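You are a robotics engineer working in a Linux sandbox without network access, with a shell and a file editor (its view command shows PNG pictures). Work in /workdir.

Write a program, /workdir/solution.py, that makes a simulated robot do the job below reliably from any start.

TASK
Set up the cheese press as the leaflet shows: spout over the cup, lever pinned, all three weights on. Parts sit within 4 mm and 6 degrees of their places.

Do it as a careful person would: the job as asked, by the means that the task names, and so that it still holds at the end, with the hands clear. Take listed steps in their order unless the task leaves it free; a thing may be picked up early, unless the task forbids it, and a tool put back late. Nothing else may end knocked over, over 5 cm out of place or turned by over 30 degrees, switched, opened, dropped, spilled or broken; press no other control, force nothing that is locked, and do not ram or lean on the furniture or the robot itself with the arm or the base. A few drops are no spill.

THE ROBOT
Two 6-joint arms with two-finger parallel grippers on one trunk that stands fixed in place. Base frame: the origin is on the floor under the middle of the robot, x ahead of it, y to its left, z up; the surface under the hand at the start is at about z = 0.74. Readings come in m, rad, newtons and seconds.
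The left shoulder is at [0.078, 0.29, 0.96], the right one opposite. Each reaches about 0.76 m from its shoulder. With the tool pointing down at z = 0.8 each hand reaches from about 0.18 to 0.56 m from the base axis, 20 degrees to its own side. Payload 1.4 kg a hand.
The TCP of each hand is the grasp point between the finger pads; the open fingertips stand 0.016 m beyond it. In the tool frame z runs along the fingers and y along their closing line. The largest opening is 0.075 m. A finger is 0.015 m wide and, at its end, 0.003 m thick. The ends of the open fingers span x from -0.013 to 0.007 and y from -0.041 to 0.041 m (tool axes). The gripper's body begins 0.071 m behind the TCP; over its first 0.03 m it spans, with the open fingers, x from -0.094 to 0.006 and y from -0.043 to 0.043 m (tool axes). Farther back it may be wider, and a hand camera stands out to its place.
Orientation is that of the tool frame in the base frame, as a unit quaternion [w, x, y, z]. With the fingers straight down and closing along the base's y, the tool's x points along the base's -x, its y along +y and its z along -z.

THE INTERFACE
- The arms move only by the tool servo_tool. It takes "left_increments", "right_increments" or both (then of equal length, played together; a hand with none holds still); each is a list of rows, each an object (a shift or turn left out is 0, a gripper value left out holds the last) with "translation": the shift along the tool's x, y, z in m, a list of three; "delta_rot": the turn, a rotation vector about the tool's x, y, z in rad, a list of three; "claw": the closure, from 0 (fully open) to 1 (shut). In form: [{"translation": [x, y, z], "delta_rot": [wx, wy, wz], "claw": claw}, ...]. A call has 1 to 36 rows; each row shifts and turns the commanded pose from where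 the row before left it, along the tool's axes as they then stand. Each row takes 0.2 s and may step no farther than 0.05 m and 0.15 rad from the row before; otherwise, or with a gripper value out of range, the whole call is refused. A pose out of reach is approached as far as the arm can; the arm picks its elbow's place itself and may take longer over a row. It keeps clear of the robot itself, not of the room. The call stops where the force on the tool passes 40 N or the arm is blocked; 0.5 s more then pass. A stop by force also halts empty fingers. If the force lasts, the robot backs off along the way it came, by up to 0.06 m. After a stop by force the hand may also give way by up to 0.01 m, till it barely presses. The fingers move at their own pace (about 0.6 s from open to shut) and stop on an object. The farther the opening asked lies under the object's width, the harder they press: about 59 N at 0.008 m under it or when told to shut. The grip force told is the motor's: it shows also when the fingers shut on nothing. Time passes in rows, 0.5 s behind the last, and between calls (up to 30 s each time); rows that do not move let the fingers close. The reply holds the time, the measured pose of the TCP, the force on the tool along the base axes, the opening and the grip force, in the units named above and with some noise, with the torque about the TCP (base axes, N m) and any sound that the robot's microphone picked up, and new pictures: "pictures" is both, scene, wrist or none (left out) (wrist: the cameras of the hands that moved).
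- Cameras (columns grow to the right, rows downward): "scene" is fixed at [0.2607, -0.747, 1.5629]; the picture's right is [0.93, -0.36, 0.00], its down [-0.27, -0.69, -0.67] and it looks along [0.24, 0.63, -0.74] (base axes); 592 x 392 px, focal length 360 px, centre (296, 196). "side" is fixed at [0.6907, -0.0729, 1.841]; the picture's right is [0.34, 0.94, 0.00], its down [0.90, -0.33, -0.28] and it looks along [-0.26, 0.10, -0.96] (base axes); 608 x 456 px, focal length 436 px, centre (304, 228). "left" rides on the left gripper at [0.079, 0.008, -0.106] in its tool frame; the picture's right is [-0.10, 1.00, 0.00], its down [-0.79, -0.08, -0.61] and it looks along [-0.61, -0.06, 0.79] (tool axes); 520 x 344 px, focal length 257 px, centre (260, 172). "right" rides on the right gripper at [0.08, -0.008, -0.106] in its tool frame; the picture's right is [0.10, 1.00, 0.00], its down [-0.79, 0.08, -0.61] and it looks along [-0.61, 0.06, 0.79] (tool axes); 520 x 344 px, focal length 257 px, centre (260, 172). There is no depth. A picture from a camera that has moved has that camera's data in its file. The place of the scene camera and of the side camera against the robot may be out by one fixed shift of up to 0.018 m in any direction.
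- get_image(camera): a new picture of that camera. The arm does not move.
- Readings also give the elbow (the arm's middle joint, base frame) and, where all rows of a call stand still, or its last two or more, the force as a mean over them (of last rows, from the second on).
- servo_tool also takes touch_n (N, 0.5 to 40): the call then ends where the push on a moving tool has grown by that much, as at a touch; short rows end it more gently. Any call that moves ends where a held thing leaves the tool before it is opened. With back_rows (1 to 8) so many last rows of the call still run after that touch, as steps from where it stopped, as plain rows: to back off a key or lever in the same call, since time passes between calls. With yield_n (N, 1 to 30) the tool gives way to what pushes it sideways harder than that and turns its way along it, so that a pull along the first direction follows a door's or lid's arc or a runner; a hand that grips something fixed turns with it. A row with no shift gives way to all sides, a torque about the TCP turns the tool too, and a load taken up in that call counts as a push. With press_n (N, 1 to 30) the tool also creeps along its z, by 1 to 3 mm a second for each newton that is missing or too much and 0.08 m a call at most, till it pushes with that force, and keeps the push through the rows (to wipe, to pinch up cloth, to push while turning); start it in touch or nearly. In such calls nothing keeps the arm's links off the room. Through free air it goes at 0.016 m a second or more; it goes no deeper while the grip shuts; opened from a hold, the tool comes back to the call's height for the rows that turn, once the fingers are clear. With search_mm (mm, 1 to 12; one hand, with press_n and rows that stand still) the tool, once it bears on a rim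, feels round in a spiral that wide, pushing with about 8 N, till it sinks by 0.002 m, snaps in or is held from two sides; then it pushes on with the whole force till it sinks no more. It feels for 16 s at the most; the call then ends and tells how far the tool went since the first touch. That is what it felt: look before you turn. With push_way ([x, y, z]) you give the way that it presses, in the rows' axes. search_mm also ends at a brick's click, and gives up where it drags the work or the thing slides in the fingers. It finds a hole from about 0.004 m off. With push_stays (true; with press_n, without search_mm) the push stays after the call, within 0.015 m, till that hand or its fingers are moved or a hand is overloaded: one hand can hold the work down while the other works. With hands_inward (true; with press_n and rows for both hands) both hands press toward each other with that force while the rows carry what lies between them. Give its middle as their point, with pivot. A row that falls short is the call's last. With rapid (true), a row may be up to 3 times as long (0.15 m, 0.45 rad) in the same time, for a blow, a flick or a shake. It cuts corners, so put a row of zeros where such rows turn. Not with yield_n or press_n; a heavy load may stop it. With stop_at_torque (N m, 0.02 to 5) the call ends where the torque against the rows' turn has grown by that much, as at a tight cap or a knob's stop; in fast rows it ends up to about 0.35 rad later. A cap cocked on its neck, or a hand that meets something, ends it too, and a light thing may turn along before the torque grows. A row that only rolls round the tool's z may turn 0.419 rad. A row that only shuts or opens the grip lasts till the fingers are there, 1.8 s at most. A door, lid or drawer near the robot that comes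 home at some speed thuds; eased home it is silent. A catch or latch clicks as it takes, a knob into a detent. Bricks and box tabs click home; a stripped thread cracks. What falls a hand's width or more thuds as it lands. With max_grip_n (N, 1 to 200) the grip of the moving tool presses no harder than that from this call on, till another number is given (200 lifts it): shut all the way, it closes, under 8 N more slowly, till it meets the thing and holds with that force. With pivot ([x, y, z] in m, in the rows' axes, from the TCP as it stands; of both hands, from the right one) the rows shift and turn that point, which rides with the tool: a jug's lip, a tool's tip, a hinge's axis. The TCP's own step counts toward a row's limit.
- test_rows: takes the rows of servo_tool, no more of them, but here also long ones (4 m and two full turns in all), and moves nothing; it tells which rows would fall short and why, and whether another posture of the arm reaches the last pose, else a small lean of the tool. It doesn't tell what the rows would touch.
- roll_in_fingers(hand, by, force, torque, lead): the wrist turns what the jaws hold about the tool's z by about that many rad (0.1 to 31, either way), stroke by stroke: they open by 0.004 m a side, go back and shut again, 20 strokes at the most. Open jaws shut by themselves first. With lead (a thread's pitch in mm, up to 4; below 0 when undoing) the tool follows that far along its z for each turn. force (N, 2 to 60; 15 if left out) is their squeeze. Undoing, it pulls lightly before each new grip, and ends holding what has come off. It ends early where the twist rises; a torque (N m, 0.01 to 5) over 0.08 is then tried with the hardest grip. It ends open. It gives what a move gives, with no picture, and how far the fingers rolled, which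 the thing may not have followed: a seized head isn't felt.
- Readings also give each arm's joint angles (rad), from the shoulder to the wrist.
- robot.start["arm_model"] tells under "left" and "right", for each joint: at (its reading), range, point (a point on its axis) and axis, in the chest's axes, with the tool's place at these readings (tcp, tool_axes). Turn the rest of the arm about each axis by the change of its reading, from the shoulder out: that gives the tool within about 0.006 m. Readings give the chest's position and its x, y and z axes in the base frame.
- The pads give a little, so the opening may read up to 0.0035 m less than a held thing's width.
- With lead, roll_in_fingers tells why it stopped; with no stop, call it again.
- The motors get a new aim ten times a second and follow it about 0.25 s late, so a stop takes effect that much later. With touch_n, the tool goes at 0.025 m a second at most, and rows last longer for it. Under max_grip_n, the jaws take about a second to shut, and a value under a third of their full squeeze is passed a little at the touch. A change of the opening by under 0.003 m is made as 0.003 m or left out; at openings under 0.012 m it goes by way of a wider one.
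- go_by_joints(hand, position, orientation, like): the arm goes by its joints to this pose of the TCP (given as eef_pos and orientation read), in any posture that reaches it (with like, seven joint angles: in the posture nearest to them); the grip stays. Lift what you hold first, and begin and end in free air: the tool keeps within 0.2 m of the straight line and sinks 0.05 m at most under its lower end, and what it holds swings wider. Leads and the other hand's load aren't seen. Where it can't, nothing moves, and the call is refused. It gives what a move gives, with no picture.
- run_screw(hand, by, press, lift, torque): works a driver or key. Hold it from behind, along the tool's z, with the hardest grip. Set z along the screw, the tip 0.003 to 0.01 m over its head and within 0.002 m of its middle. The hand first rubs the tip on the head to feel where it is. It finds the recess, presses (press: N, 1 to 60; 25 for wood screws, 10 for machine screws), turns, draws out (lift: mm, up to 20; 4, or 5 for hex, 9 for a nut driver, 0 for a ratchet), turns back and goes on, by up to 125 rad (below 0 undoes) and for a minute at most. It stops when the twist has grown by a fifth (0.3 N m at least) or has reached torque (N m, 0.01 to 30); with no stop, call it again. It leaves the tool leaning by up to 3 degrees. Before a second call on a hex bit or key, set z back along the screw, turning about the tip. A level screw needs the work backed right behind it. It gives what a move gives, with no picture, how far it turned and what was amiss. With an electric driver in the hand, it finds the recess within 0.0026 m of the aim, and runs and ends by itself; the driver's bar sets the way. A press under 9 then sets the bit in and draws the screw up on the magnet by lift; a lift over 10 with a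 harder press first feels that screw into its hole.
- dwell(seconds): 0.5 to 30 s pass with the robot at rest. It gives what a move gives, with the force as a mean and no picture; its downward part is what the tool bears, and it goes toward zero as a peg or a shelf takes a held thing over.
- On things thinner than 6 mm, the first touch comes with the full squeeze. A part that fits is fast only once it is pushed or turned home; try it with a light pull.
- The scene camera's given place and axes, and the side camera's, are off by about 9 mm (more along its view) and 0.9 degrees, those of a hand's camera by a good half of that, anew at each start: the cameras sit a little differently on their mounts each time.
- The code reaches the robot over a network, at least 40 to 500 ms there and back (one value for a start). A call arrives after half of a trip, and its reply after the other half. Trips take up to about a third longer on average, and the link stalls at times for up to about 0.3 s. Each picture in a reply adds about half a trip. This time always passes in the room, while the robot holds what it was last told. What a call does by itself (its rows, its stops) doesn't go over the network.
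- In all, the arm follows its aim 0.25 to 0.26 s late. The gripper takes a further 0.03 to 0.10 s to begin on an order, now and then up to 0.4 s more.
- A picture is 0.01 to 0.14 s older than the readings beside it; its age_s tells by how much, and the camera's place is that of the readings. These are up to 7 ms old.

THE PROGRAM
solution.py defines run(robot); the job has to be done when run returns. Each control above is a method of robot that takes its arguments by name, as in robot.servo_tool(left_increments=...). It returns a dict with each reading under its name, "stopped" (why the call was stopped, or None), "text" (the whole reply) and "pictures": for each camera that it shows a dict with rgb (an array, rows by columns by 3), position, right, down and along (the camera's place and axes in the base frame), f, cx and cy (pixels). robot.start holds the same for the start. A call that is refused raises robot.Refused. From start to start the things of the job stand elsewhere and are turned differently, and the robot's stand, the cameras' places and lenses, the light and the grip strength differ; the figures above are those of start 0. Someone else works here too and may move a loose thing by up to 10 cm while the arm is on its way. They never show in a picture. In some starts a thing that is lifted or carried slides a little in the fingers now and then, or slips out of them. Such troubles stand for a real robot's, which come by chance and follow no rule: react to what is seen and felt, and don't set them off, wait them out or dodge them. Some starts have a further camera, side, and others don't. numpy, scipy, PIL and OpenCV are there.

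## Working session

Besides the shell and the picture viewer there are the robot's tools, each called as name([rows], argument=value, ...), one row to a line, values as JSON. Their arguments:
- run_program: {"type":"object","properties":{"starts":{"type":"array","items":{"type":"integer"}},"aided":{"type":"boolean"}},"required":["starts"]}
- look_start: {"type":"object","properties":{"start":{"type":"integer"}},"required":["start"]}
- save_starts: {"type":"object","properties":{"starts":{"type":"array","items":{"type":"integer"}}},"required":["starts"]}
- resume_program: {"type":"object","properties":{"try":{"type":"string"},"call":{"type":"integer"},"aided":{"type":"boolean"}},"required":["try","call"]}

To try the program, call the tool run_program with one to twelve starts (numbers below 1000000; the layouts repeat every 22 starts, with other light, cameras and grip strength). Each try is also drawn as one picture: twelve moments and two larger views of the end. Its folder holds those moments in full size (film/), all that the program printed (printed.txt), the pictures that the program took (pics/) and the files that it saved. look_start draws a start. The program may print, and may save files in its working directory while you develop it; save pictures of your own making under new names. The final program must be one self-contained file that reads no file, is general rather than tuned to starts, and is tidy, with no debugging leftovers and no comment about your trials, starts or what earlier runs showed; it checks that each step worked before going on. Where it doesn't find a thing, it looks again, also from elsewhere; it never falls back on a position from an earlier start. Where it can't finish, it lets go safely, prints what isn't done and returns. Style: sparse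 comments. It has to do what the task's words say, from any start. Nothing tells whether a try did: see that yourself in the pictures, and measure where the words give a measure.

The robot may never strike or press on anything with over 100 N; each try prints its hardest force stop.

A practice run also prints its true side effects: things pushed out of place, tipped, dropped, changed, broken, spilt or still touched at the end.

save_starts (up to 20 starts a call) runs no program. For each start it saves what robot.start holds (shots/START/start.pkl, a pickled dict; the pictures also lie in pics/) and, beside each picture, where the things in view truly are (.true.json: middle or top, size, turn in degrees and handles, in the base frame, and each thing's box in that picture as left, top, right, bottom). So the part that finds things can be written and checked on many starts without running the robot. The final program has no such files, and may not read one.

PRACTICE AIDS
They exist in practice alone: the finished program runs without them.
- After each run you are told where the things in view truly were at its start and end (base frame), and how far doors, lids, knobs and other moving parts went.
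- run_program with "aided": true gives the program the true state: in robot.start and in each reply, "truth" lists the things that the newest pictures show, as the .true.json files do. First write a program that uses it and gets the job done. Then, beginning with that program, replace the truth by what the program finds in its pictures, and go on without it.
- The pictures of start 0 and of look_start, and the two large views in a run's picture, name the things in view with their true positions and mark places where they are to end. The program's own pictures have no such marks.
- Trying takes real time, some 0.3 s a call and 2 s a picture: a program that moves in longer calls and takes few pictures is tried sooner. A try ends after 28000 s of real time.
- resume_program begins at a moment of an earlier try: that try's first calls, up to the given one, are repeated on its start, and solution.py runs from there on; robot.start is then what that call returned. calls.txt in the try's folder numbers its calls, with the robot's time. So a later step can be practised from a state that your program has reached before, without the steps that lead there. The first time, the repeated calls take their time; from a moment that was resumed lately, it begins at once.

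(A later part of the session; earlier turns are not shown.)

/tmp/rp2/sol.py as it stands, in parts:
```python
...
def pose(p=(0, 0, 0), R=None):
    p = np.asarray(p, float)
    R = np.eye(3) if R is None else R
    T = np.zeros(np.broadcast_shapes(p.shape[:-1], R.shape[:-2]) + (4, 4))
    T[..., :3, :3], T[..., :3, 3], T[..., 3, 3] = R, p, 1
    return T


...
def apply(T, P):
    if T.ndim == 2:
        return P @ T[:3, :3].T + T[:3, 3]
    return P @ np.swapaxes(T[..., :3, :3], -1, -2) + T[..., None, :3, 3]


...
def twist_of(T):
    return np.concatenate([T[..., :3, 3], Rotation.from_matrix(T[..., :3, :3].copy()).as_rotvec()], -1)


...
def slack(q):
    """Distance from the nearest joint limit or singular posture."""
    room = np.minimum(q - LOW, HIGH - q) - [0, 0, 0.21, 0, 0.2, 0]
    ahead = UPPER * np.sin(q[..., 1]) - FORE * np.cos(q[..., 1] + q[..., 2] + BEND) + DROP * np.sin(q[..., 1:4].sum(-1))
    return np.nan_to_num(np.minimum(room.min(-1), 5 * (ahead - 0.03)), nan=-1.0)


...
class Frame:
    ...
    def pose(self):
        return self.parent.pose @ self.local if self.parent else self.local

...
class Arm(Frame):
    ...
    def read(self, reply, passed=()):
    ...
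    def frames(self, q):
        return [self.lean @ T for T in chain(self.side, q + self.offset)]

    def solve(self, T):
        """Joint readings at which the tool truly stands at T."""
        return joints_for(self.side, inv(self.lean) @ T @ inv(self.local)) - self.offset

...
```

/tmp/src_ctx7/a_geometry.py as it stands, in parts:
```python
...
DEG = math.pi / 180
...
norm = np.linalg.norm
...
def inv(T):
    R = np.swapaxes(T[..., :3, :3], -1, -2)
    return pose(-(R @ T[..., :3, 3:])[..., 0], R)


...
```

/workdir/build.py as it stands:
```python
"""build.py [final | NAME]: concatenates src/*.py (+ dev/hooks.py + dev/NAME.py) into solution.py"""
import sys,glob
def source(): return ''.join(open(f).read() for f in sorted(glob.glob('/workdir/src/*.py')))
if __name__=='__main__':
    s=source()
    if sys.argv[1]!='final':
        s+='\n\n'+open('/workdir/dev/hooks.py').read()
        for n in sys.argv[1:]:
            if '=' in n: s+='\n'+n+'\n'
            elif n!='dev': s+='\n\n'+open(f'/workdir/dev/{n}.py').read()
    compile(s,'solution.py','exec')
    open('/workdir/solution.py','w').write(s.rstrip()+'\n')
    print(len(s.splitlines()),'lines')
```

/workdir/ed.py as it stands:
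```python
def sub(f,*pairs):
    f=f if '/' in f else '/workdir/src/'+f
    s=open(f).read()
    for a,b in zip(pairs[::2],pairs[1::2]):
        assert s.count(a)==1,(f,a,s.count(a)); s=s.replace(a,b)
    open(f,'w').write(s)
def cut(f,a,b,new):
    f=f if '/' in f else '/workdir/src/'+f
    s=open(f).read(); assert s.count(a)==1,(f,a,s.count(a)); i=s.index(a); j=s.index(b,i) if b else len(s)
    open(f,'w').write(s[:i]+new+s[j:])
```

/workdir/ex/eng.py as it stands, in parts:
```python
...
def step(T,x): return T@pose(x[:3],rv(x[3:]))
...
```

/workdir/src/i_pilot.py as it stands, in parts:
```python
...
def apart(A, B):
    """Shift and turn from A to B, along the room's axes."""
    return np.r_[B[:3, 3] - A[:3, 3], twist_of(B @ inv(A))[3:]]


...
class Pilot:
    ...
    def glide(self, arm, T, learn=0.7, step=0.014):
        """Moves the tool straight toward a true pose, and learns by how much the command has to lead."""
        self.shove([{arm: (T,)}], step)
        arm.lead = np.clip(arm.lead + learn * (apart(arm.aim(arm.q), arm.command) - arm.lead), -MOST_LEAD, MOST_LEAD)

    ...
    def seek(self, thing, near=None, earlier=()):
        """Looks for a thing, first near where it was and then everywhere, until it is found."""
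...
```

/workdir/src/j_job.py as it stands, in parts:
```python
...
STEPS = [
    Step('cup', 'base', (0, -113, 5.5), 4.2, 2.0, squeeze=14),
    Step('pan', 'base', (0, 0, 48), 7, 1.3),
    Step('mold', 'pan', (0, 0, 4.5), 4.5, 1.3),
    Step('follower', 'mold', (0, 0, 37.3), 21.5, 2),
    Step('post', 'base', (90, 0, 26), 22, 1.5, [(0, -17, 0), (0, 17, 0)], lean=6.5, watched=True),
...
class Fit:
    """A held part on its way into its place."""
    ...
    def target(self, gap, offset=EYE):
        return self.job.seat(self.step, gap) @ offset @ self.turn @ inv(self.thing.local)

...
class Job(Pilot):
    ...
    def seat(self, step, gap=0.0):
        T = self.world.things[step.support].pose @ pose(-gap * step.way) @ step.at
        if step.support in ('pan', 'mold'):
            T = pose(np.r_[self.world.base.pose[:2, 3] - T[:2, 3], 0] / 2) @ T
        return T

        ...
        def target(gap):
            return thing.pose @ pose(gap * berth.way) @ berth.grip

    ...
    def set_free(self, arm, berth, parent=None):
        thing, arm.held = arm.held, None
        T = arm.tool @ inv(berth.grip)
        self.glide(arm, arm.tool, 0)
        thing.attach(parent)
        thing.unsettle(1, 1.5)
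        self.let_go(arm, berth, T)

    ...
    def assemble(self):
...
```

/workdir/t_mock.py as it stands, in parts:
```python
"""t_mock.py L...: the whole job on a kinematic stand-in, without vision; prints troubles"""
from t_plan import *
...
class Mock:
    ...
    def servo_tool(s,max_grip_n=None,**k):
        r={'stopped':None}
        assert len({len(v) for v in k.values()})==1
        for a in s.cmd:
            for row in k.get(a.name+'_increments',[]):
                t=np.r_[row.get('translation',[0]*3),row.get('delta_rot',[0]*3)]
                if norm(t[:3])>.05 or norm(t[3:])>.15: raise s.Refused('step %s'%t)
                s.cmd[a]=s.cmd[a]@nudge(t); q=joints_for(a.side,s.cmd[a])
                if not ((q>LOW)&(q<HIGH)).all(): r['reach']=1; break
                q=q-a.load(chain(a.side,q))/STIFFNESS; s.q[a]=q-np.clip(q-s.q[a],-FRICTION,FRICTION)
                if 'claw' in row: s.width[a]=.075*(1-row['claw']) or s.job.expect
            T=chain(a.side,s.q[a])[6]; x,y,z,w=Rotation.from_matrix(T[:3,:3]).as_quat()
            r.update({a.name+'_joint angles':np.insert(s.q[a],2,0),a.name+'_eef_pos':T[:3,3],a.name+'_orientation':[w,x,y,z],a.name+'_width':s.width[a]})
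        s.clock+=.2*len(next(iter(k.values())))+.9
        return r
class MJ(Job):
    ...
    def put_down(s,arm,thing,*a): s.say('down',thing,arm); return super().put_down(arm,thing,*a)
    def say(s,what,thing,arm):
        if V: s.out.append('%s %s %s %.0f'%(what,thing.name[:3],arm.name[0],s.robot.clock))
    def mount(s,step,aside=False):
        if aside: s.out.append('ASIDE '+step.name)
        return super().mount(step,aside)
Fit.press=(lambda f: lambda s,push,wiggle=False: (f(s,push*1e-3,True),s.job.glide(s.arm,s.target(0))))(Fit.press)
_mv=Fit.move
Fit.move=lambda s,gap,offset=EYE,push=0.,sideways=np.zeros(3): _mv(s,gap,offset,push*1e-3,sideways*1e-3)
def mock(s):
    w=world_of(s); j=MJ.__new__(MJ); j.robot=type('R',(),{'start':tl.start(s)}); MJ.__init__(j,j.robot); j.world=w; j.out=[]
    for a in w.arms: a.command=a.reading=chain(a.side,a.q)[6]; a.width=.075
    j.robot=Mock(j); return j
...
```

```bash
cd /workdir && export OMP_NUM_THREADS=1 OPENBLAS_NUM_THREADS=1 && cat S.py | head; cat > t_x.py <<'E'
from t_mock import *
_m=Job.misfit
def mf(j,t,s):
    r=_m(j,t,s)
    if r[0]<.03: print(t.name,twist_of(inv(j.seat(s))@t.pose)[:3]*1e3,r[0]*1e3,r[1]/DEG,r[2]/DEG)
    return r
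Job.misfit=mf
_g=Pilot.glide
def gl(j,arm,T,*a,**k):
    _g(j,arm,T,*a,**k)
    print('   glide',apart(T,arm.tool)*1e3,arm.lead*1e3,arm.drag)
Pilot.glide=gl
np.set_printoptions(precision=1,suppress=True,linewidth=200)
j=mock(0)
for st in STEPS[:2]: j.mount(st)
print(j.out)
E
python build.py dev LIMIT=1600 >/dev/null; python t_x.py | head -70
```

```text
import sys,types,glob
for _f in sorted(glob.glob('/workdir/src/*.py')): exec(compile(open(_f).read(),_f,'exec'))
np.set_printoptions(precision=2,suppress=True,linewidth=170)
   glide [ 0.1 -0.  -0.   0.1 -0.   0. ] [-0.1 -0.1  0.  -0.6  0.4 -0.2] [ 1.   1.   1.  -1.  -0.2  1. ]
   glide [ 0.  -0.  -0.   0.1  0.   0. ] [-0.1 -0.1  0.  -0.6  0.4 -0.2] [ 1.   1.   1.  -1.  -0.2  1. ]
   glide [-0.3 -0.1  0.  -0.1  0.2 -0.1] [ 0.   0.   0.  -0.5  0.3 -0.1] [ 1.  -1.  -1.   1.  -0.3  1. ]
   glide [ 1.  -0.7  0.7 -1.8 -2.6 -0. ] [-0.7  0.5 -0.5  1.3  1.8 -0. ] [-1.  1. -0. -1.  1.  1.]
   glide [-0.2  0.2 -0.1  0.3  0.5  0.1] [-0.6  0.4 -0.4  1.   1.4 -0.1] [-1.   1.   0.5 -1.   1.   1. ]
   glide [-0.4  0.3 -0.3  0.7  1.   0.2] [-0.3  0.2 -0.2  0.5  0.8 -0.1] [-1.   1.   0.9 -1.   1.   1. ]
   glide [-0.4  1.  -1.3  3.5  2.3  2.2] [ 0.1 -0.6  1.  -2.4 -1.6 -1.7] [ 0.   0.3 -1.   1.   0.8  1. ]
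   glide [-0.  0. -0.  0.  0.  0.] [-0.7  0.5 -0.5  1.3  1.8 -0. ] [ 0.   0.3 -1.   1.   0.8  1. ]
   glide [ 0.  -0.   0.  -0.  -0.1  0. ] [-0.7  0.5 -0.5  1.3  1.8 -0. ] [ 0.   0.3 -1.   1.   0.8  1. ]
   glide [-0.8  0.4 -0.3  0.7  1.8 -0.1] [-0.2  0.1 -0.1  0.4  0.5 -0. ] [ 1. -1. -1.  1.  1.  1.]
cup [-1.1 -0.5 -1.3] 1.6954223097831367 0.23492128798335477 0.0
cup [-1.1 -0.5 -1.3] 1.6954223097831367 0.23492128798335477 0.0
cup [-1.1 -0.5 -1.3] 1.6954223097831367 0.23492128798335477 0.0
   glide [ 0.1 -0.  -0.   0.   0.1 -0.5] [-0.  -0.   0.   0.   0.   0.4] [-1.  1.  1. -1. -1. -1.]
   glide [ 0.  -0.  -0.   0.   0.  -0.4] [-0.  -0.   0.   0.   0.   0.7] [-1.  1.  1. -1. -1. -1.]
   glide [-0.2 -0.3 -0.1 -2.   0.8  0. ] [ 0.   0.2  0.1  1.  -0.2  0.7] [-1. -1. -1.  1. -1. -1.]
   glide [-0.  -0.1 -0.  -0.   0.1 -0.2] [ 0.2  0.3  0.   0.5 -0.4  0.6] [-0.4  1.   1.  -1.   0.4  1. ]
   glide [-0. -0. -0. -0.  0. -0.] [ 0.2  0.3  0.   0.5 -0.4  0.6] [-0.4  1.   1.  -1.   0.4  1. ]
   glide [ 0.   0.  -0.  -0.   0.   0.1] [ 0.2  0.3  0.   0.6 -0.4  0.6] [-0.4  1.   1.  -1.   0.4  1. ]
   glide [ 0.   0.  -0.  -0.   0.   0.1] [ 0.2  0.3  0.   0.6 -0.4  0.5] [-0.4  1.   1.  -1.   0.4  1. ]
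   glide [-0.8  0.6 -0.6  2.3  2.1  2. ] [ 0.8 -0.2  0.5 -1.3 -2.1 -0.9] [-0.4 -1.   0.1  1.  -1.   1. ]
   glide [-0.1  0.   0.   0.2  0.2  0.1] [ 0.2  0.3  0.   0.5 -0.4  0.6] [-0.4 -1.   0.1  1.  -1.   1. ]
   glide [ 0.  -0.   0.1 -0.2 -0.2  0. ] [ 0.2  0.3  0.   0.5 -0.4  0.6] [-0.4 -1.   0.1  1.  -1.   1. ]
   glide [-0.1 -0.1  0.  -0.  -0.   0.4] [ 0.2  0.3  0.   0.5 -0.4  0.2] [-0.4 -1.  -1.   1.  -1.   1. ]
pan [-0.8 -0.9 -0.5] 1.277342940991702 0.17588744232926937 0.2113917486532213
pan [-0.8 -0.9 -0.5] 1.277342940991702 0.17588744232926937 0.2113917486532213
pan [-0.8 -0.9 -0.5] 1.277342940991702 0.17588744232926937 0.2113917486532213
[]
```

```bash
cd /workdir && export OMP_NUM_THREADS=1 OPENBLAS_NUM_THREADS=1 && cat > t_x.py <<'E'
from t_mock import *
_m=Job.misfit
def mf(j,t,s):
    r=_m(j,t,s)
    if r[0]<.03: print(t.name,twist_of(inv(j.seat(s))@t.pose)[:3]*1e3,r[0]*1e3,r[1]/DEG,r[2]/DEG)
    return r
Job.misfit=mf
np.set_printoptions(precision=1,suppress=True,linewidth=200)
j=mock(int(sys.argv[1]))
for st in STEPS: j.mount(st)
print(j.out)
E
python t_x.py 0 | uniq | head -70
```

```text
cup [-1.1 -0.5 -1.3] 1.6954223097831367 0.23492128798335477 0.0
pan [-0.8 -0.9 -0.5] 1.277342940991702 0.17588744232926937 0.2113917486532213
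mold [ 0.4 -1.2 -4. ] 4.212903989501052 0.41044191526302976 0.0
mold [-1.6 -0.4 -4.1] 4.323841760633106 0.42972339841968654 0.0
mold [ 0.2 -1.1 -3.8] 3.9710295976713024 0.3942956002606505 0.0
mold [-0.9 -0.6 -4.2] 4.2769441163192194 0.4385047369405863 0.0
mold [ 0.1 -1.6 -3.6] 3.8548558916145734 0.40311816204550005 0.0
mold [-1.5 -0.7 -2.8] 3.139272330100596 0.3080392784319044 0.0
follower [-0.7  1.1  0.5] 1.3665663510831139 0.14830884259788776 0.0
post [-1.1  0.6  2.1] 2.3404330442757626 0.2927353731384239 0.3303799198713112
bar [-0.  -0.  -0.6] 0.6075501194620693 0.06943528326089762 0.06945761915731659
plunger [ 0.2 -0.1 -1.7] 1.6846333493872436 0.18991970150723594 0.19069486309077896
lever [-0.8 -0.4  2.9] 3.036468314985749 0.3235922255310893 0.32390801989359486
pin [-1.4  0.5  0.4] 1.5471560691280841 0.11522887258283868 0.0
spindle [ 0.1 -1.1 -2.8] 2.9481821170506826 0.2880522653247487 0.0
weight 1 [ 1.  -0.8  2.3] 2.6064169777322057 0.4701891603506889 0.0
weight 2 [ 0.5 -2.1 -1.6] 2.6734994355207107 0.1879756747333554 0.0
weight 3 [ 0.8 -0.3  0.1] 0.8221951227717968 0.17793092524157753 0.0
['TROUBLE mold: it is not in its place @advance', 'TROUBLE mold: it is not in its place @advance', 'TROUBLE mold: it is not in its place @advance', 'TROUBLE mold: it is not in its place @advance', 'TROUBLE mold: it is not in its place @advance']
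```

```bash
cd /workdir && export OMP_NUM_THREADS=1 OPENBLAS_NUM_THREADS=1 && python - <<'E'
from ed import sub
import re
s=open('t_mock.py').read()
s=s.replace("""                if 'claw' in row:""","""                f=getattr(s.job,'fit',None)
                if f and f.arm is a:
                    T=a.frames(s.q[a])[6]@a.local; gap=-(apply(inv(s.job.seat(f.step))@T,f.marks)-f.step.marks).mean(0)@f.step.way if a.held else 0
                    if -.02<gap<0 and norm((T@f.thing.local)[:3,3]-s.job.seat(f.step)[:3,3])<.02: s.q[a]=a.solve(pose(gap*f.way)@T)
                if 'claw' in row:""")
s=s.replace("""Fit.press=(lambda f: lambda s,push,wiggle=False: (f(s,push*1e-3,True),s.job.glide(s.arm,s.target(0))))(Fit.press)
""","""_run=Fit.run
def _r(s):
    s.job.fit=s
    try: return _run(s)
    finally: s.job.fit=None
Fit.run=_r
""")
s=s.replace("""    def say(s""","""    def seek(s,thing,*a): s.out.append('SEEK '+thing.name); thing.known=True
    def look_over(s,things,*a): return things
    def say(s""")
open('t_mock.py','w').write(s)
E
(python t_mock.py 0 1 2 3 4 5 6 7 8 9 10 > /tmp/m1.txt 2>&1 & python t_mock.py 11 12 13 14 15 16 17 18 19 20 21 > /tmp/m2.txt 2>&1; wait); cat /tmp/m1.txt /tmp/m2.txt | cut -c1-600
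```

```text
L0 725s cpu 23 left [] | TROUBLE plunger: it is stuck @withdraw<run<_r<advance
L1 812s cpu 24 left [] | TROUBLE weight 1: it is not in its place @advance | TROUBLE weight 2: it is not in its place @advance | TROUBLE weight 3: it is not in its place @advance
L2 424s cpu 9 left ['follower'] | TROUBLE follower: it is not in its place @advance | STOP follower: it is not in its place
L3 889s cpu 29 left [] | TROUBLE plunger: it is not in its place @advance | TROUBLE plunger: it is stuck @withdraw<run<_r<advance | TROUBLE weight 2: it is not in its place @advance | TROUBLE weight 3: it is not in its place @advance
L4 756s cpu 24 left [] | 
L5 670s cpu 21 left [] | 
L6 882s cpu 37 left [] | ASIDE weight 3 | TROUBLE weight 1: it is not in its place @advance | TROUBLE weight 2: it is not in its place @advance | TROUBLE weight 3: it is not in its place @advance
L7 389s cpu 9 left ['follower'] | TROUBLE follower: it is not in its place @advance | STOP follower: it is not in its place
L8 550s cpu 22 left ['weight 2'] | TROUBLE weight 2: no way to grip it @advance | SEEK weight 2 | STOP weight 2: no way to grip it
L9 809s cpu 30 left [] | TROUBLE weight 2: it is not in its place @advance | TROUBLE weight 3: it is not in its place @advance
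L10 418s cpu 9 left ['follower'] | TROUBLE follower: it is not in its place @advance | STOP follower: it is not in its place
L11 750s cpu 25 left [] | TROUBLE weight 3: it is not in its place @advance
L12 808s cpu 25 left [] | TROUBLE weight 2: it is not in its place @advance | TROUBLE weight 3: it is not in its place @advance
L13 366s cpu 10 left ['plunger'] | TROUBLE plunger: no way to grip it @advance | SEEK plunger | STOP plunger: no way to grip it
L14 700s cpu 36 left [] | 
L15 921s cpu 26 left [] | ASIDE spindle | TROUBLE weight 1: it is not in its place @advance | TROUBLE weight 2: it is not in its place @advance | TROUBLE weight 3: it is not in its place @advance
L16 913s cpu 37 left [] | TROUBLE weight 1: it is not in its place @advance | TROUBLE weight 2: it is not in its place @advance | TROUBLE weight 3: it is not in its place @advance
L17 706s cpu 23 left [] | TROUBLE follower: it is not in its place @advance
L18 905s cpu 39 left [] | TROUBLE weight 2: it is not in its place @advance | TROUBLE weight 3: it is not in its place @advance
L19 665s cpu 23 left [] | 
L20 964s cpu 24 left [] | TROUBLE follower: it is not in its place @advance | TROUBLE spindle: it is stuck @withdraw<run<_r<advance | TROUBLE weight 1: it is not in its place @advance | TROUBLE weight 2: it is not in its place @advance | TROUBLE weight 3: it is not in its place @advance
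L21 684s cpu 22 left [] | 
```

```bash
cd /workdir && cat src/h_plan.py
```

```text
# ------------------------------------------------------------ planning grips

X, Y, Z = np.eye(3)
STANDOFF = 0.055
DEEP, MIDDLE, TIP = (-2, 0, 0), (-1, 0, 6), (1.5, 0, 9.5)

# point between the pads, closing line, width, spots on the pad that may meet the point, cost
PINCHES = {
    'cup': [((0, 0, 23), X, 52.7, [DEEP, MIDDLE], 0), ((0, 0, 10), X, 51.2, [MIDDLE], 2)],
    'pan': [((*(59.15 * way[:2]), 12.5), way, 3.5, [(-4, 0, 8), TIP], 0) for way in rot(2, np.arange(24) * 15 * DEG)[:, :3, 0]]
    + [((0, -80, 6.5), X, 20, [TIP], 3)],
    'mold': [((42.8, 0, z), X, 5, [(-4, 0, 8), TIP], cost) for z, cost in ((47, 0), (50, 0.2))]
    + [((40, 0, 29.4), Z, 58.8, [DEEP], 3)],
    'follower': [((0, 0, 23), X, 31.8, [MIDDLE, TIP], 0), ((30, 0, 5.9), Z, 11.8, [MIDDLE], 3)],
    'post': [((0, 0, z), way, width, [DEEP], cost) for z, cost in ((55, 0.2), (78, 0), (100, 0.1))
             for way, width in ((X, 34), (Y, 46))] + [
        ((0, 0, z), way, width, [DEEP], cost) for z, cost in ((134, 0.6), (165, 1.5)) for way, width in ((X, 22), (Y, 34))],
    'bar': [((x, 0, 11), Y, 52, [MIDDLE, TIP], x / 90) for x in (0, 25, 55)]
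    + [((45, y, 9), Z, 18, [MIDDLE], 0) for y in (-13, 13)] + [((110, 0, 11), X, 16.2, [TIP], 2)],
    'plunger': [((0, 0, z), way, width, [DEEP], cost) for z, cost in ((56, 0), (62, 0.1), (68, 0.4))
                for way, width in ((X, 22), (Y, 34))]
    + [((0, 0, 25), way, 20, [DEEP, MIDDLE], 1) for way in (X, Y)],
    'lever': [((x, 0, z), Y, 14, spots, abs(x) / 90 + cost) for x in (-90, -45, 0, 45, 90)
              for z, spots, cost in ((11, [MIDDLE, TIP], 0), (15, [TIP], 0.8))]
    + [((x, 0, 10), Z, 20, [MIDDLE, TIP], abs(x) / 200) for x in (-101, -11, 85)],
    'pin': [((0, -23, 0), X, 20, [MIDDLE, TIP], 0), ((0, -23, 1.5), X, 20, [TIP], 0.2), ((0, 12, 0), X, 7.8, [TIP], 2.5)],
    'spindle': [((0, 0, z), X, 8.6, [DEEP, MIDDLE, TIP], cost) for z, cost in ((38, 0.1), (50, 0), (68, 0.5))],
    'weight': [((0, 0, z), X, 52, [MIDDLE, TIP], cost) for z, cost in ((8, 0), (10.5, 0.2))]
    + [((17, 0, 7.5), Z, 15, [MIDDLE], 1)],
}
Grips = namedtuple('Grips', 'poses widths costs')
SKEWABLE = {'post': 2, 'plunger': 2, 'lever': 0}  # the axis about which closing fingers may turn it square
Berth = namedtuple('Berth', 'cost grip width opening way held')
Move = namedtuple('Move', 'cost arm first kind at berth second', defaults=(None,))


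def some(rows, index):
    return type(rows)(*(column[index] for column in rows))


@functools.lru_cache(None)
def grips_for(thing):
    """Poses of the tool, in a thing's frame, in which the fingers fit round it."""
    rows = []
    for point, way, width, spots, cost in PINCHES[thing.kind]:
        across = unit(np.cross(way, Z)) if abs(way[2]) < 0.5 else X
        at = pose(np.array(point) * MM, np.c_[across, way, np.cross(across, way)])
        for (rank, spot), flip, angle in itertools.product(enumerate(spots), (0, math.pi), np.arange(24) * 15 * DEG):
            rows.append((at @ rot(1, angle) @ rot(2, flip) @ inv(shift(*spot)), width * MM, cost + 0.15 * rank))
    grips = Grips(*map(np.array, zip(*rows)))
    shut, parted = (gaps_to(thing.shape, EYE, hand_beads(grips.poses, grips.widths + more), HAND[:, 3])
                    for more in (0, 14 * MM))
    grips = some(grips._replace(costs=grips.costs + np.maximum(-shut / MM - 0.5, 0) * 0.3), (shut > -2.5 * MM) & (parted > MM))
    twins = cdist((thing.turns[len(thing.turns) // 2] @ grips.poses).reshape(-1, 16), grips.poses.reshape(-1, 16))
    return some(grips, ~np.tril(twins < 1e-6, -1).any(1))


def strain(Q):
    room = slack(Q)
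    return np.where(room > 0.05, 2 * np.maximum(1 - room / 0.35, 0) ** 2 + 0.03 * ((Q[..., 4] - HALF) ** 2 + Q[..., 5] ** 2), np.inf)


def crowding(gaps, least=2.5 * MM):
    cost = 2 * np.maximum(1 - gaps / (13 * MM), 0) ** 2 + 2 * np.maximum(least - gaps, 0) / MM
    return np.where(gaps > least - 3 * MM, cost, np.inf)


def berths(arm, thing, T, grips, carry, askew=False, room=None):
    """For each grip, the best way to take or leave a thing at the pose T, from which it moves by carry."""
    room, count = room or Room(arm, [thing], arm.world.other(arm).home), len(grips.costs)
    angles = np.array((0, -14, 14, -27, 27) if askew and thing.kind in SKEWABLE else (0,)) * DEG
    centre = pose(thing.shape.middle)
    skews = centre @ rot(SKEWABLE.get(thing.kind, 2), np.repeat(angles, len(thing.turns))) @ inv(centre)
    held = np.tile(thing.turns, (len(angles), 1, 1))[:, None] @ grips.poses
    G, extra = skews[:, None] @ held, 9 * np.repeat(angles, len(thing.turns)) ** 2 + 0.5 * (turn_of(skews) > 0.1)
    Q = arm.solve(pose(np.outer((0, 0.3, 0.65, 1), carry))[:, None, None] @ T @ G)
    cost = strain(Q).max(0) + extra[:, None]
    ok = np.isfinite(cost)
    cost[ok] += crowding(room.clearance(Q[0][ok], np.broadcast_to(grips.widths, ok.shape)[ok] + 12 * MM))
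    turn = np.argsort(cost, axis=0)[:3 if count > 5 else 8]
    turn, index = (a[np.isfinite(cost[turn, np.arange(count)])] for a in np.broadcast_arrays(turn, np.arange(count)))
    best = Berth(np.full(count, np.inf), grips.poses.copy(), grips.widths, np.zeros(count), np.zeros((count, 3)),
                 grips.poses.copy())
    if not len(index):
        return best
    G, held, Q, widths = G[turn, index], held[turn, index], Q[:, turn, index], grips.widths[index]
    cost = strain(Q).max(0) + extra[turn] + 0.5 * crowding(room.clearance(Q, widths).min(0))
    for way, more in itertools.product((-G[:, :3, 2], np.tile(T[2, :3], (len(G), 1))), (32 * MM, 15 * MM)):
        path, opening = pose(np.multiply.outer((0, 0.22, 0.5, 1), way) * STANDOFF) @ G, np.minimum(widths + more, WIDEST)
        own = gaps_to(thing.shape, EYE, hand_beads(path, opening), HAND[:, 3]).min(0)
        Q = arm.solve(T @ path)
        Q[:, (own < -2 * MM) | np.isinf(cost)] = np.nan
        total = (cost + 0.4 * crowding(own, MM) + crowding(room.clearance(Q, opening).min(0))
                 + 0.5 * strain(Q).max(0) + 0.2 * (more < 0.02))
        for i in np.flatnonzero(np.isfinite(total)):
            if total[i] < best.cost[index[i]]:
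                for column, values in zip(best, (total, G, widths, opening, way, held)):
                    column[index[i]] = values[i]
    return best


def cheapest(grips, costs, most):
    """The best grips, each with its whole cost, and their numbers."""
    index = np.argsort(grips.costs + costs)[:most]
    index = index[np.isfinite(costs[index])]
    return some(grips._replace(costs=grips.costs + costs), index), index


def relays(thing, givers, takers):
    """Ways to put a thing down on the table, so that it can be taken again in a better grip."""
    rests, world = resting_poses(thing.shape), thing.world
    rest = rests[np.argmax(np.abs(rests[:, 2, 2]) < 0.9 if thing.kind == 'spindle' else rests[:, 2, 2])]
    turns = thing.turns
    x, y, yaw = grid(np.arange(0.26, 0.56, 0.04), np.arange(-0.44, 0.45, 0.04),
                     np.arange(0, 360, 20 if len(turns) < 24 or thing.kind == 'spindle' else 360) * DEG).T
    spots = pose(np.c_[x, y, 0 * x + TABLE]) @ rot(2, yaw) @ rest
    spots[:, :2, 3] -= apply(spots, thing.shape.centre[None])[:, 0, :2] - np.c_[x, y]
    P = apply(spots, thing.shape.skin[:40])
    gaps = clearances(thing, P)
    across, behind = apply(inv(world.base.pose), spots[:, :3, 3]).T[:2]
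    index = np.flatnonzero((gaps > 0.02) & (world.top.beyond(P).max(1) < -0.02) & ((behind < -0.1) | (np.abs(across - 0.05) > 0.26)))
    index = world.random.permutation(index)[:500]
    spots, total, sides = spots[index], 0.5 * np.maximum(1 - gaps[index] / FAR, 0), []
    parties = [(givers, shift(z=3)), (takers, EYE)][:1 + bool(takers)]
    for options, up in parties:
        sides.append([])
        for arm, grips in options.items():
            above = (hand_beads(up @ rest @ turns[:, None] @ grips.poses, grips.widths)[..., 2] - HAND[:, 3]).min(-1) > 0
            index = np.flatnonzero(above.any(0))[:10]
            if len(index):
                turn, k = np.nonzero(above[:, index])
                cost = strain(arm.solve(spots[:, None] @ turns[turn] @ grips.poses[index[k]])) + grips.costs[index[k]]
                sides[-1].append((arm, index, cost.min(1)))
        total = total + np.min([cost for _, _, cost in sides[-1]] + [np.full(len(spots), np.inf)], axis=0)
    for _ in range(7):
        if not np.isfinite(total).any():
            return
        i, found = total.argmin(), []
        total += 1.0 * (norm(spots[:, :3, 3] - spots[i, :3, 3], axis=1) < 0.07)
        for (options, up), side in zip(parties, sides):
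            arm, index, _ = min(side, key=lambda option: option[2][i])
            grips = some(options[arm], index)
            fits = berths(arm, thing, up @ spots[i], grips, 0.04 * UP)
            k = np.argmin(grips.costs + fits.cost)
            found.append((grips.costs[k] + fits.cost[k], arm, index[k], some(fits, k)))
        yield Move(sum(option[0] for option in found), found[0][1], found[0][2], 'relay', spots[i], found[0][3])


def handovers(thing, giver, gives, takes):
    """Ways to pass a thing to the other hand; the berths are those of the giver and of the taker."""
    world, turns = thing.world, thing.turns[::1 + len(thing.turns) // 12]
    taker, random, few = world.other(giver), world.random, np.r_[0:2 * len(FINGER_BEADS):2, -len(HAND_BEADS):0]
    G = (turns[:, None] @ takes.poses).reshape(-1, 4, 4)
    widths, costs = np.tile(takes.widths, len(turns)), np.tile(takes.costs, len(turns))
    opening, steps = np.minimum(widths + 30 * MM, WIDEST), pose(np.outer((0, -0.5, -1), Z) * STANDOFF)[:, None]
    given = np.minimum(gives.widths + 24 * MM, WIDEST)
    path = hand_beads(G @ steps, opening)
    costs = costs + crowding(gaps_to(thing.shape, EYE, path, HAND[:, 3]).min(0), MM) / 3
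    pairs = np.array([crowding(gaps_between(path[:, :, few], HAND[few, 3], hand_beads(T @ steps[:, 0], width)[:, few].reshape(-1, 3),
                                            np.tile(HAND[few, 3], 3)).min(0) / 1.7 - 6 * MM) + cost + costs
                      for T, width, cost in zip(gives.poses, given, gives.costs)])
    i, j = np.unravel_index(np.argsort(pairs, axis=None)[:60], pairs.shape)
    n = 2500
    tools = pose(random.uniform((0.3, -0.15, 0.86), (0.55, 0.15, 1.1), (n, 3))) @ heading(
        *random.uniform((-40, 10, -115), (90, 105, 115), (n, 3)).T * np.c_[[taker.side, 1, 1]])
    tools = tools[slack(taker.solve(tools)) > 0.25][:900]
    at = tools[:, None] @ inv(G[j])
    total = pairs[i, j] + strain(taker.solve(tools))[:, None] + strain(giver.solve(at @ gives.poses[i]))
    total += (1 - at[..., 2, 2]) * (1 if thing.kind == 'mold' else 0.15)
    total += (4 * (tools[:, 2, 3] - 0.95) + (world.top.beyond(tools[:, :3, 3]) > -0.08))[:, None]
    rooms = [Room(arm, [thing], world.other(arm).home) for arm in (giver, taker)]
    for a, b in zip(*np.unravel_index(np.argsort(total + 0.3 * random.random(total.shape), axis=None)[:60], total.shape)):
        T, first, second = at[a, b], gives.poses[i[b]], G[j[b]]
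        Q = [arm.solve(T @ grip @ steps[:, 0]) for arm, grip in ((giver, first), (taker, second))]
        if np.isinf(total[a, b] + strain(np.array(Q)).max()):
            continue
        P = body_beads(giver.frames(Q[0]), given[i[b]]), body_beads(taker.frames(Q[1]), opening[j[b]])
        gaps = [room.clearance(q, WIDEST).min() for room, q in zip(rooms, Q)]
        gaps += [rooms[0].gaps(apply(T, thing.shape.probes), 0)]
        gaps += [gaps_to(thing.shape, T, p[:, :LINKS], RADII[:LINKS]).min() for p in P]
        gaps += [gaps_between(p[:, :LINKS], RADII[:LINKS], o[0], RADII).min() for p, o in (P, P[::-1])]
        yield Move(total[a, b] + crowding(min(gaps) / 2.7, 6 * MM), giver, i[b], 'handover', T,
                   Berth(0, first, gives.widths[i[b]], given[i[b]], -first[:3, 2], first),
                   Berth(0, second, widths[j[b]], opening[j[b]], -second[:3, 2], second))


def pickups(arm, thing, lift, room=None):
    """The grips in which an arm has a thing or can take it, and their berths."""
    if thing.holder:
        own = Grips(inv(thing.local)[None], np.array([arm.width]), np.zeros(1))
        return own, Berth(np.zeros(1), own.poses, own.widths, own.widths, Z[None], own.poses)
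    return grips_for(thing), berths(arm, thing, thing.pose, grips_for(thing), lift, True, room)


def plan(thing, goal, carry, lift, fitters, dislike=lambda tools: 0):
    """The best next move toward the goal, or None; its field 'first' is the berth at which to take the thing.

    Without fitters, the thing is only to be laid aside."""
    holder, moves, givers, firsts = thing.holder, [], {}, {}
    finals = {arm: berths(arm, thing, goal, grips_for(thing), carry) for arm in fitters}
    for arm in [holder] if holder else thing.world.arms:
        own, first = pickups(arm, thing, lift)
        first.cost[:] += dislike(thing.pose @ first.grip)
        givers[arm], numbers = cheapest(own, first.cost, 24)
        firsts[arm] = some(first, numbers)
        if arm in fitters:
            final = berths(arm, thing, goal, own, carry) if holder else finals[arm]
            cost = own.costs + first.cost + final.cost
            k = cost.argmin()
            moves.append(Move(cost[k], arm, some(first, k), 'fit', goal, some(final, k)))
    if all(move.cost > (6 if holder else 3.5) for move in moves):
        takers = {arm: cheapest(grips_for(thing), finals[arm].cost, 30)[0] for arm in fitters}
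        more = [move._replace(cost=move.cost + 2) for move in relays(thing, givers, takers)]
        for arm in givers:
            takes = takers.get(thing.world.other(arm))
            if takes and len(takes.costs) and len(givers[arm].costs):
                more += [move._replace(cost=move.cost + 3.5) for move in handovers(thing, arm, givers[arm], takes)]
        moves += [move._replace(first=some(firsts[move.arm], move.first)) for move in more]
    moves = [move for move in moves if np.isfinite(move.cost)]
    if moves:
        return min(moves, key=lambda move: move.cost)
    return plan(thing, goal, carry, lift, ()) if holder and fitters else None
```

```bash
cd /workdir && export OMP_NUM_THREADS=1 OPENBLAS_NUM_THREADS=1 && python - <<'E'
s=open('t_mock.py').read()
s=s.replace("""    def say(s""","""    def set_free(s,arm,berth,parent=None):
        t=arm.held; f=getattr(s,'fit',None); g=f and f.thing is t and f.gap
        super().set_free(arm,berth,parent)
        if g and abs(g)<.004: t.local=inv(t.parent.pose)@pose(g*f.way)@t.pose
    def say(s""")
open('t_mock.py','w').write(s)
E
cat > t_x.py <<'E'
from t_mock import *
np.set_printoptions(precision=1,suppress=True,linewidth=200)
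_m=Job.misfit
def mf(j,t,s):
    r=_m(j,t,s)
    if r[0]<.03: print(t.name,twist_of(inv(j.seat(s))@t.pose)[:3]*1e3,r[0]*1e3,r[1]/DEG,r[2]/DEG)
    return r
Job.misfit=mf
def wrap(n):
    f=getattr(Fit,n)
    def g(s,*a):
        r=f(s,*a)
        if s.thing.name==sys.argv[2]: print('  ',n,a,r,'gap %.1f'%(s.gap*1e3),apart(s.target(s.gap),s.arm.tool)*1e3,s.arm.lead*1e3,s.arm.drag,slack(s.arm.q))
        return r
    setattr(Fit,n,g)
for n in ('slide','press','tip_in','enter','withdraw','line_up'): wrap(n)
j=mock(int(sys.argv[1]))
j.assemble()
print(j.out)
E
python t_x.py 0 plunger | uniq | cut -c1-200| head -70
```

```text
cup [-1.2 -1.8 -0.4] 2.1265570212262457 0.28633130493513226 0.0
pan [-0.1  0.1  0.1] 0.2005512137147871 0.019691442933100982 0.0244931929489115
mold [0.1 0.1 0.3] 0.3344390026949182 0.038364863881677806 0.0
follower [-0.8 -0.4 -0.2] 0.8941632827483366 0.18646209069363678 0.0
post [-0.   0.3  0.2] 0.30742328618981596 0.06162916135403378 0.06275691039427636
bar [-0.5 -0.8 -0.6] 1.1035703695125523 0.1881843238435877 0.18977796565140106
   line_up (0.043500000000000004, 0.002, 2) None gap 46.0 [-0.  -0.1 -0.   2.9 -3.   0.2] [ 0.   0.1 -2.5 -2.9  2.8 -0.5] [ 1. -1.  1. -1. -1. -1.] 0.5586625197886177
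   line_up (0.0405, 0.001, 4, array([[ 1. , -0. ,  0.1, -0. ],
       [-0. ,  1. ,  0.1, -0. ],
       [-0.1, -0.1,  1. ,  0. ],
       [ 0. ,  0. ,  0. ,  1. ]])) None gap 39.1 [ 2.7 -3.  -0.3 82.9 77.5 -0.6] [ 0.4  0.4  0.7  1.4 -1.4  0.2] [-1. -1. -0.  1. -1.  1.] 0.665071586560799
   tip_in () False gap 34.1 [ 4.2 -3.7 -0.1 50.4 33.  -2.5] [ 0.4  0.4  0.7  1.4 -1.4  0.2] [ 0.4 -1.   1.  -1.   1.  -1. ] 0.6134115304099648
   enter () False gap 34.1 [ 4.2 -3.8 -0.1 50.4 32.9 -2.6] [ 0.   0.1 -2.5 -2.9  2.8 -0.5] [ 0.4 -1.   1.  -1.   1.  -1. ] 0.6132437960614621
   slide (0.0405,) True gap 42.8 [ 0.1  0.1 -0.   5.9 -4.2 -0.5] [ 0.   0.  -4.6 -7.   5.8 -0.3] [ 1.  -0.8 -0.3 -0.6  1.  -1. ] 0.5564659183725464
   withdraw () None gap 56.4 [-0.2 -0.1  0.  -0.6  0.5 -0.2] [ 0.1  0.  -4.5 -6.8  5.6 -0.2] [ 1.  -0.8 -1.   1.   1.  -1. ] 0.5564659183725464
   line_up (0.043500000000000004, 0.002, 2) None gap 45.0 [-0.   0.  -0.   1.8 -1.3 -0.1] [ 0.1  0.  -5.9 -8.6  7.  -0.1] [ 1.  -0.7  1.  -1.   1.  -1. ] 0.5564659183725464
   line_up (0.0405, 0.001, 4, array([[ 1. ,  0. , -0.1,  0. ],
       [ 0. ,  1. ,  0.1, -0. ],
       [ 0.1, -0.1,  1. ,  0. ],
       [ 0. ,  0. ,  0. ,  1. ]])) None gap 40.9 [  3.1   2.9  -0.3 -75.3  83.8   0.1] [ 0.3 -0.7  4.1  7.  -4.3 -1.8] [ 0.4  0.3 -1.   1.  -0.4 -0.4] 0.5061358832288962
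   tip_in () False gap 33.4 [  3.    1.6  -0.  -29.3  39.9  -0.8] [ 0.3 -0.7  4.1  7.  -4.3 -1.8] [ 0.4 -1.   1.  -1.   0.  -0.6] 0.5696475175797151
   enter () False gap 33.4 [  3.    1.6  -0.  -29.3  39.9  -0.8] [ 0.1  0.  -5.9 -8.6  7.  -0.1] [ 0.4 -1.   1.  -1.   0.  -0.6] 0.5696475175797151
   press (np.float64(-2.0), False) None gap 28.4 [ 0.1  0.   0.  -5.   4.2  0. ] [ 0.1  0.  -5.9 -8.6  7.  -0.1] [ 1.  -1.   1.  -1.   0.8 -1. ] 0.5567143358027355
   press (np.float64(-2.0), True) None gap 27.2 [-1.   0.4  0.  -4.6  3.   2.1] [ 0.1  0.  -5.9 -8.6  7.  -0.1] [ 1.  -1.  -0.7  1.  -0.8  0. ] 0.5586666411551098
   press (np.float64(-3.0), True) None gap 21.0 [-0.6  0.8  0.  -7.2  5.6  2.5] [ 0.1  0.  -5.9 -8.6  7.  -0.1] [ 1.  -0.5  1.  -1.   0.6 -0.1] 0.5568346364284034
   press (np.float64(-4.0), True) None gap 14.4 [-0.3  0.8  0.  -4.3  4.5  0.9] [ 0.1  0.  -5.9 -8.6  7.  -0.1] [ 0.9  0.9  1.  -1.   0.3  0.1] 0.5567800530196803
   slide (0.0405,) False gap 14.4 [-0.3  0.8  0.  -4.3  4.5  0.9] [ 0.1  0.  -5.9 -8.6  7.  -0.1] [ 0.9  0.9  1.  -1.   0.3  0.1] 0.5567800530196803
plunger [ 0.4 -1.2  7.9] 7.880390188362167 1.038943708988992 1.0401094137752922
   line_up (0.043500000000000004, 0.002, 2) None gap 40.1 [ 0.2 -0.1  0.   4.   6.1  0.2] [ 0.   0.  -1.3  2.6  2.3 -0.5] [ 1.   1.   1.  -1.   1.   0.2] 0.8558947486358905
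   line_up (0.0405, 0.001, 4, array([[ 1. ,  0. , -0.1,  0. ],
       [ 0. ,  1. ,  0.1, -0. ],
       [ 0.1, -0.1,  1. ,  0. ],
       [ 0. ,  0. ,  0. ,  1. ]])) None gap 39.1 [  3.    2.7  -0.3 -73.9  86.8   0. ] [-0.   0.   1.  -1.1 -1.8 -0. ] [-1.  1. -1.  1. -1.  1.] 0.9397386816033741
   tip_in () True gap 29.3 [  3.3   3.8  -0.1 -38.9  43.2   2.4] [-0.   0.   1.  -1.1 -1.8 -0. ] [ 0.7  1.   1.  -1.   1.  -1. ] 0.88157177335179
   slide (0,) True gap -0.0 [-0.   0.  -0.   0.2 -0.2 -0.2] [ 0.1 -0.1 -0.8 -0.9 -0.7  0.2] [ 1.   1.   1.  -0.2  1.  -1. ] 0.7863488706418136
   press (1.5,) None gap 0.0 [-0.1  0.1  0.   0.9  0.5 -0.3] [ 0.1 -0.1 -0.8 -0.9 -0.7  0.2] [ 1.   1.   1.   0.1  1.  -1. ] 0.786766537420684
   enter () True gap -0.0 [-0.3  0.3  0.   4.6  4.5 -0.8] [ 0.   0.  -1.3  2.6  2.3 -0.5] [ 1.   1.   0.7  0.7  1.  -1. ] 0.7907477989861667
plunger [-0.8 -0.9 -1.5] 1.7154562129984232 0.5879191285758207 0.5924377319419751
lever [-0.1  0.1  1.7] 1.6564581583940383 0.4070834391936333 0.40708346420782987
pin [0.1 0.1 1.3] 1.2727422978434353 0.2591199190885839 0.0
spindle [ 0.2 -0.5  0.2] 0.714730443399725 0.17794639588612163 0.0
weight 1 [-0.1  0.7  0.1] 0.7108865453379941 0.1652504947764893 0.0
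weight 2 [ 0.1 -1.3  1.3] 1.8184109002405664 0.4545357433897177 0.0
weight 3 [-0.5  0.7  0.2] 0.8797396502670156 0.14993105765102444 0.0
cup [-0.4 -0.5 -0. ] 0.6864584817194272 0.016429123870861727 0.0
pan [-0.  0.  0.] 0.035668192399887555 0.011014003986445553 0.04149327835501115
mold [-0.  -0.1  0. ] 0.07363189967954632 0.011527808355285865 0.0
follower [-0.2 -0.1 -0. ] 0.1693649182017688 0.008122237642450987 0.0
post [-0.  -0.2  0. ] 0.22205115011960577 0.033423315203424966 0.08244411140556279
bar [-0.3 -0.3 -0.3] 0.49598686107868734 0.008582185105310305 0.0186751493504619
plunger [-0.2 -0.  -0.3] 0.3462270545724994 0.003021988716854085 0.041272618898190505
lever [-0.5  0.   0.2] 0.5561862496822577 0.15795184043889032 0.15795627999985895
pin [ 0.2 -0.   1.3] 1.2732238432340885 0.261900681234162 0.0
spindle [ 0.2 -0.5  0.3] 0.9079759037439104 0.36093587801567734 0.0
weight 1 [ 0.   0.3 -0.1] 0.2906078766256097 0.006759719298261387 0.0
weight 2 [ 0.1 -0.4  0.1] 0.4092632461167421 0.007396401793229534 0.0
weight 3 [-0.2  0.2  0. ] 0.2834794391966007 0.0022175494695962153 0.0
['TROUBLE plunger: it is stuck @withdraw<g<run<_r']
```

```bash
cd /workdir && cat t_fric.py
```

```text
"""gathers command, reading and path of each servo call of batch 016 -> /tmp/fric.pkl"""
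from lv import *
out=[]
for d in sorted(glob.glob('runs/016_*')):
    d=d[5:]; cmd={}; q={}
    for r in records(d):
        if r[1]=='start':
            w=World(r[3])
            for a in w.arms: cmd[a]=a.command; q[a]=a.q
        elif r[1]=='servo_tool':
            rep=r[3]; fault=rep['stopped'] or any('reach' in k for k in rep)
            for a in w.arms:
                rows=r[2].get(a.name+'_increments')
                if not rows: continue
                P=[cmd[a]]
                for row in rows: P.append(P[-1]@nudge(np.r_[row.get('translation',[0]*3),row.get('delta_rot',[0]*3)]))
                a.read(rep); cmd[a]=a.reading if fault else P[-1]
                out.append(dict(d=d,n=r[0],side=a.side,path=joints_for(a.side,np.array(P)),q0=q[a],q1=a.q,fault=bool(fault),grip=rep[a.name+'_finger_force']>5,F=rep[a.name+'_contact_force'],torque=a.torques(chain(a.side,a.q)),claw='claw' in rows[0]))
                q[a]=a.q
pickle.dump(out,open('/tmp/fric.pkl','wb')); print(len(out))
```

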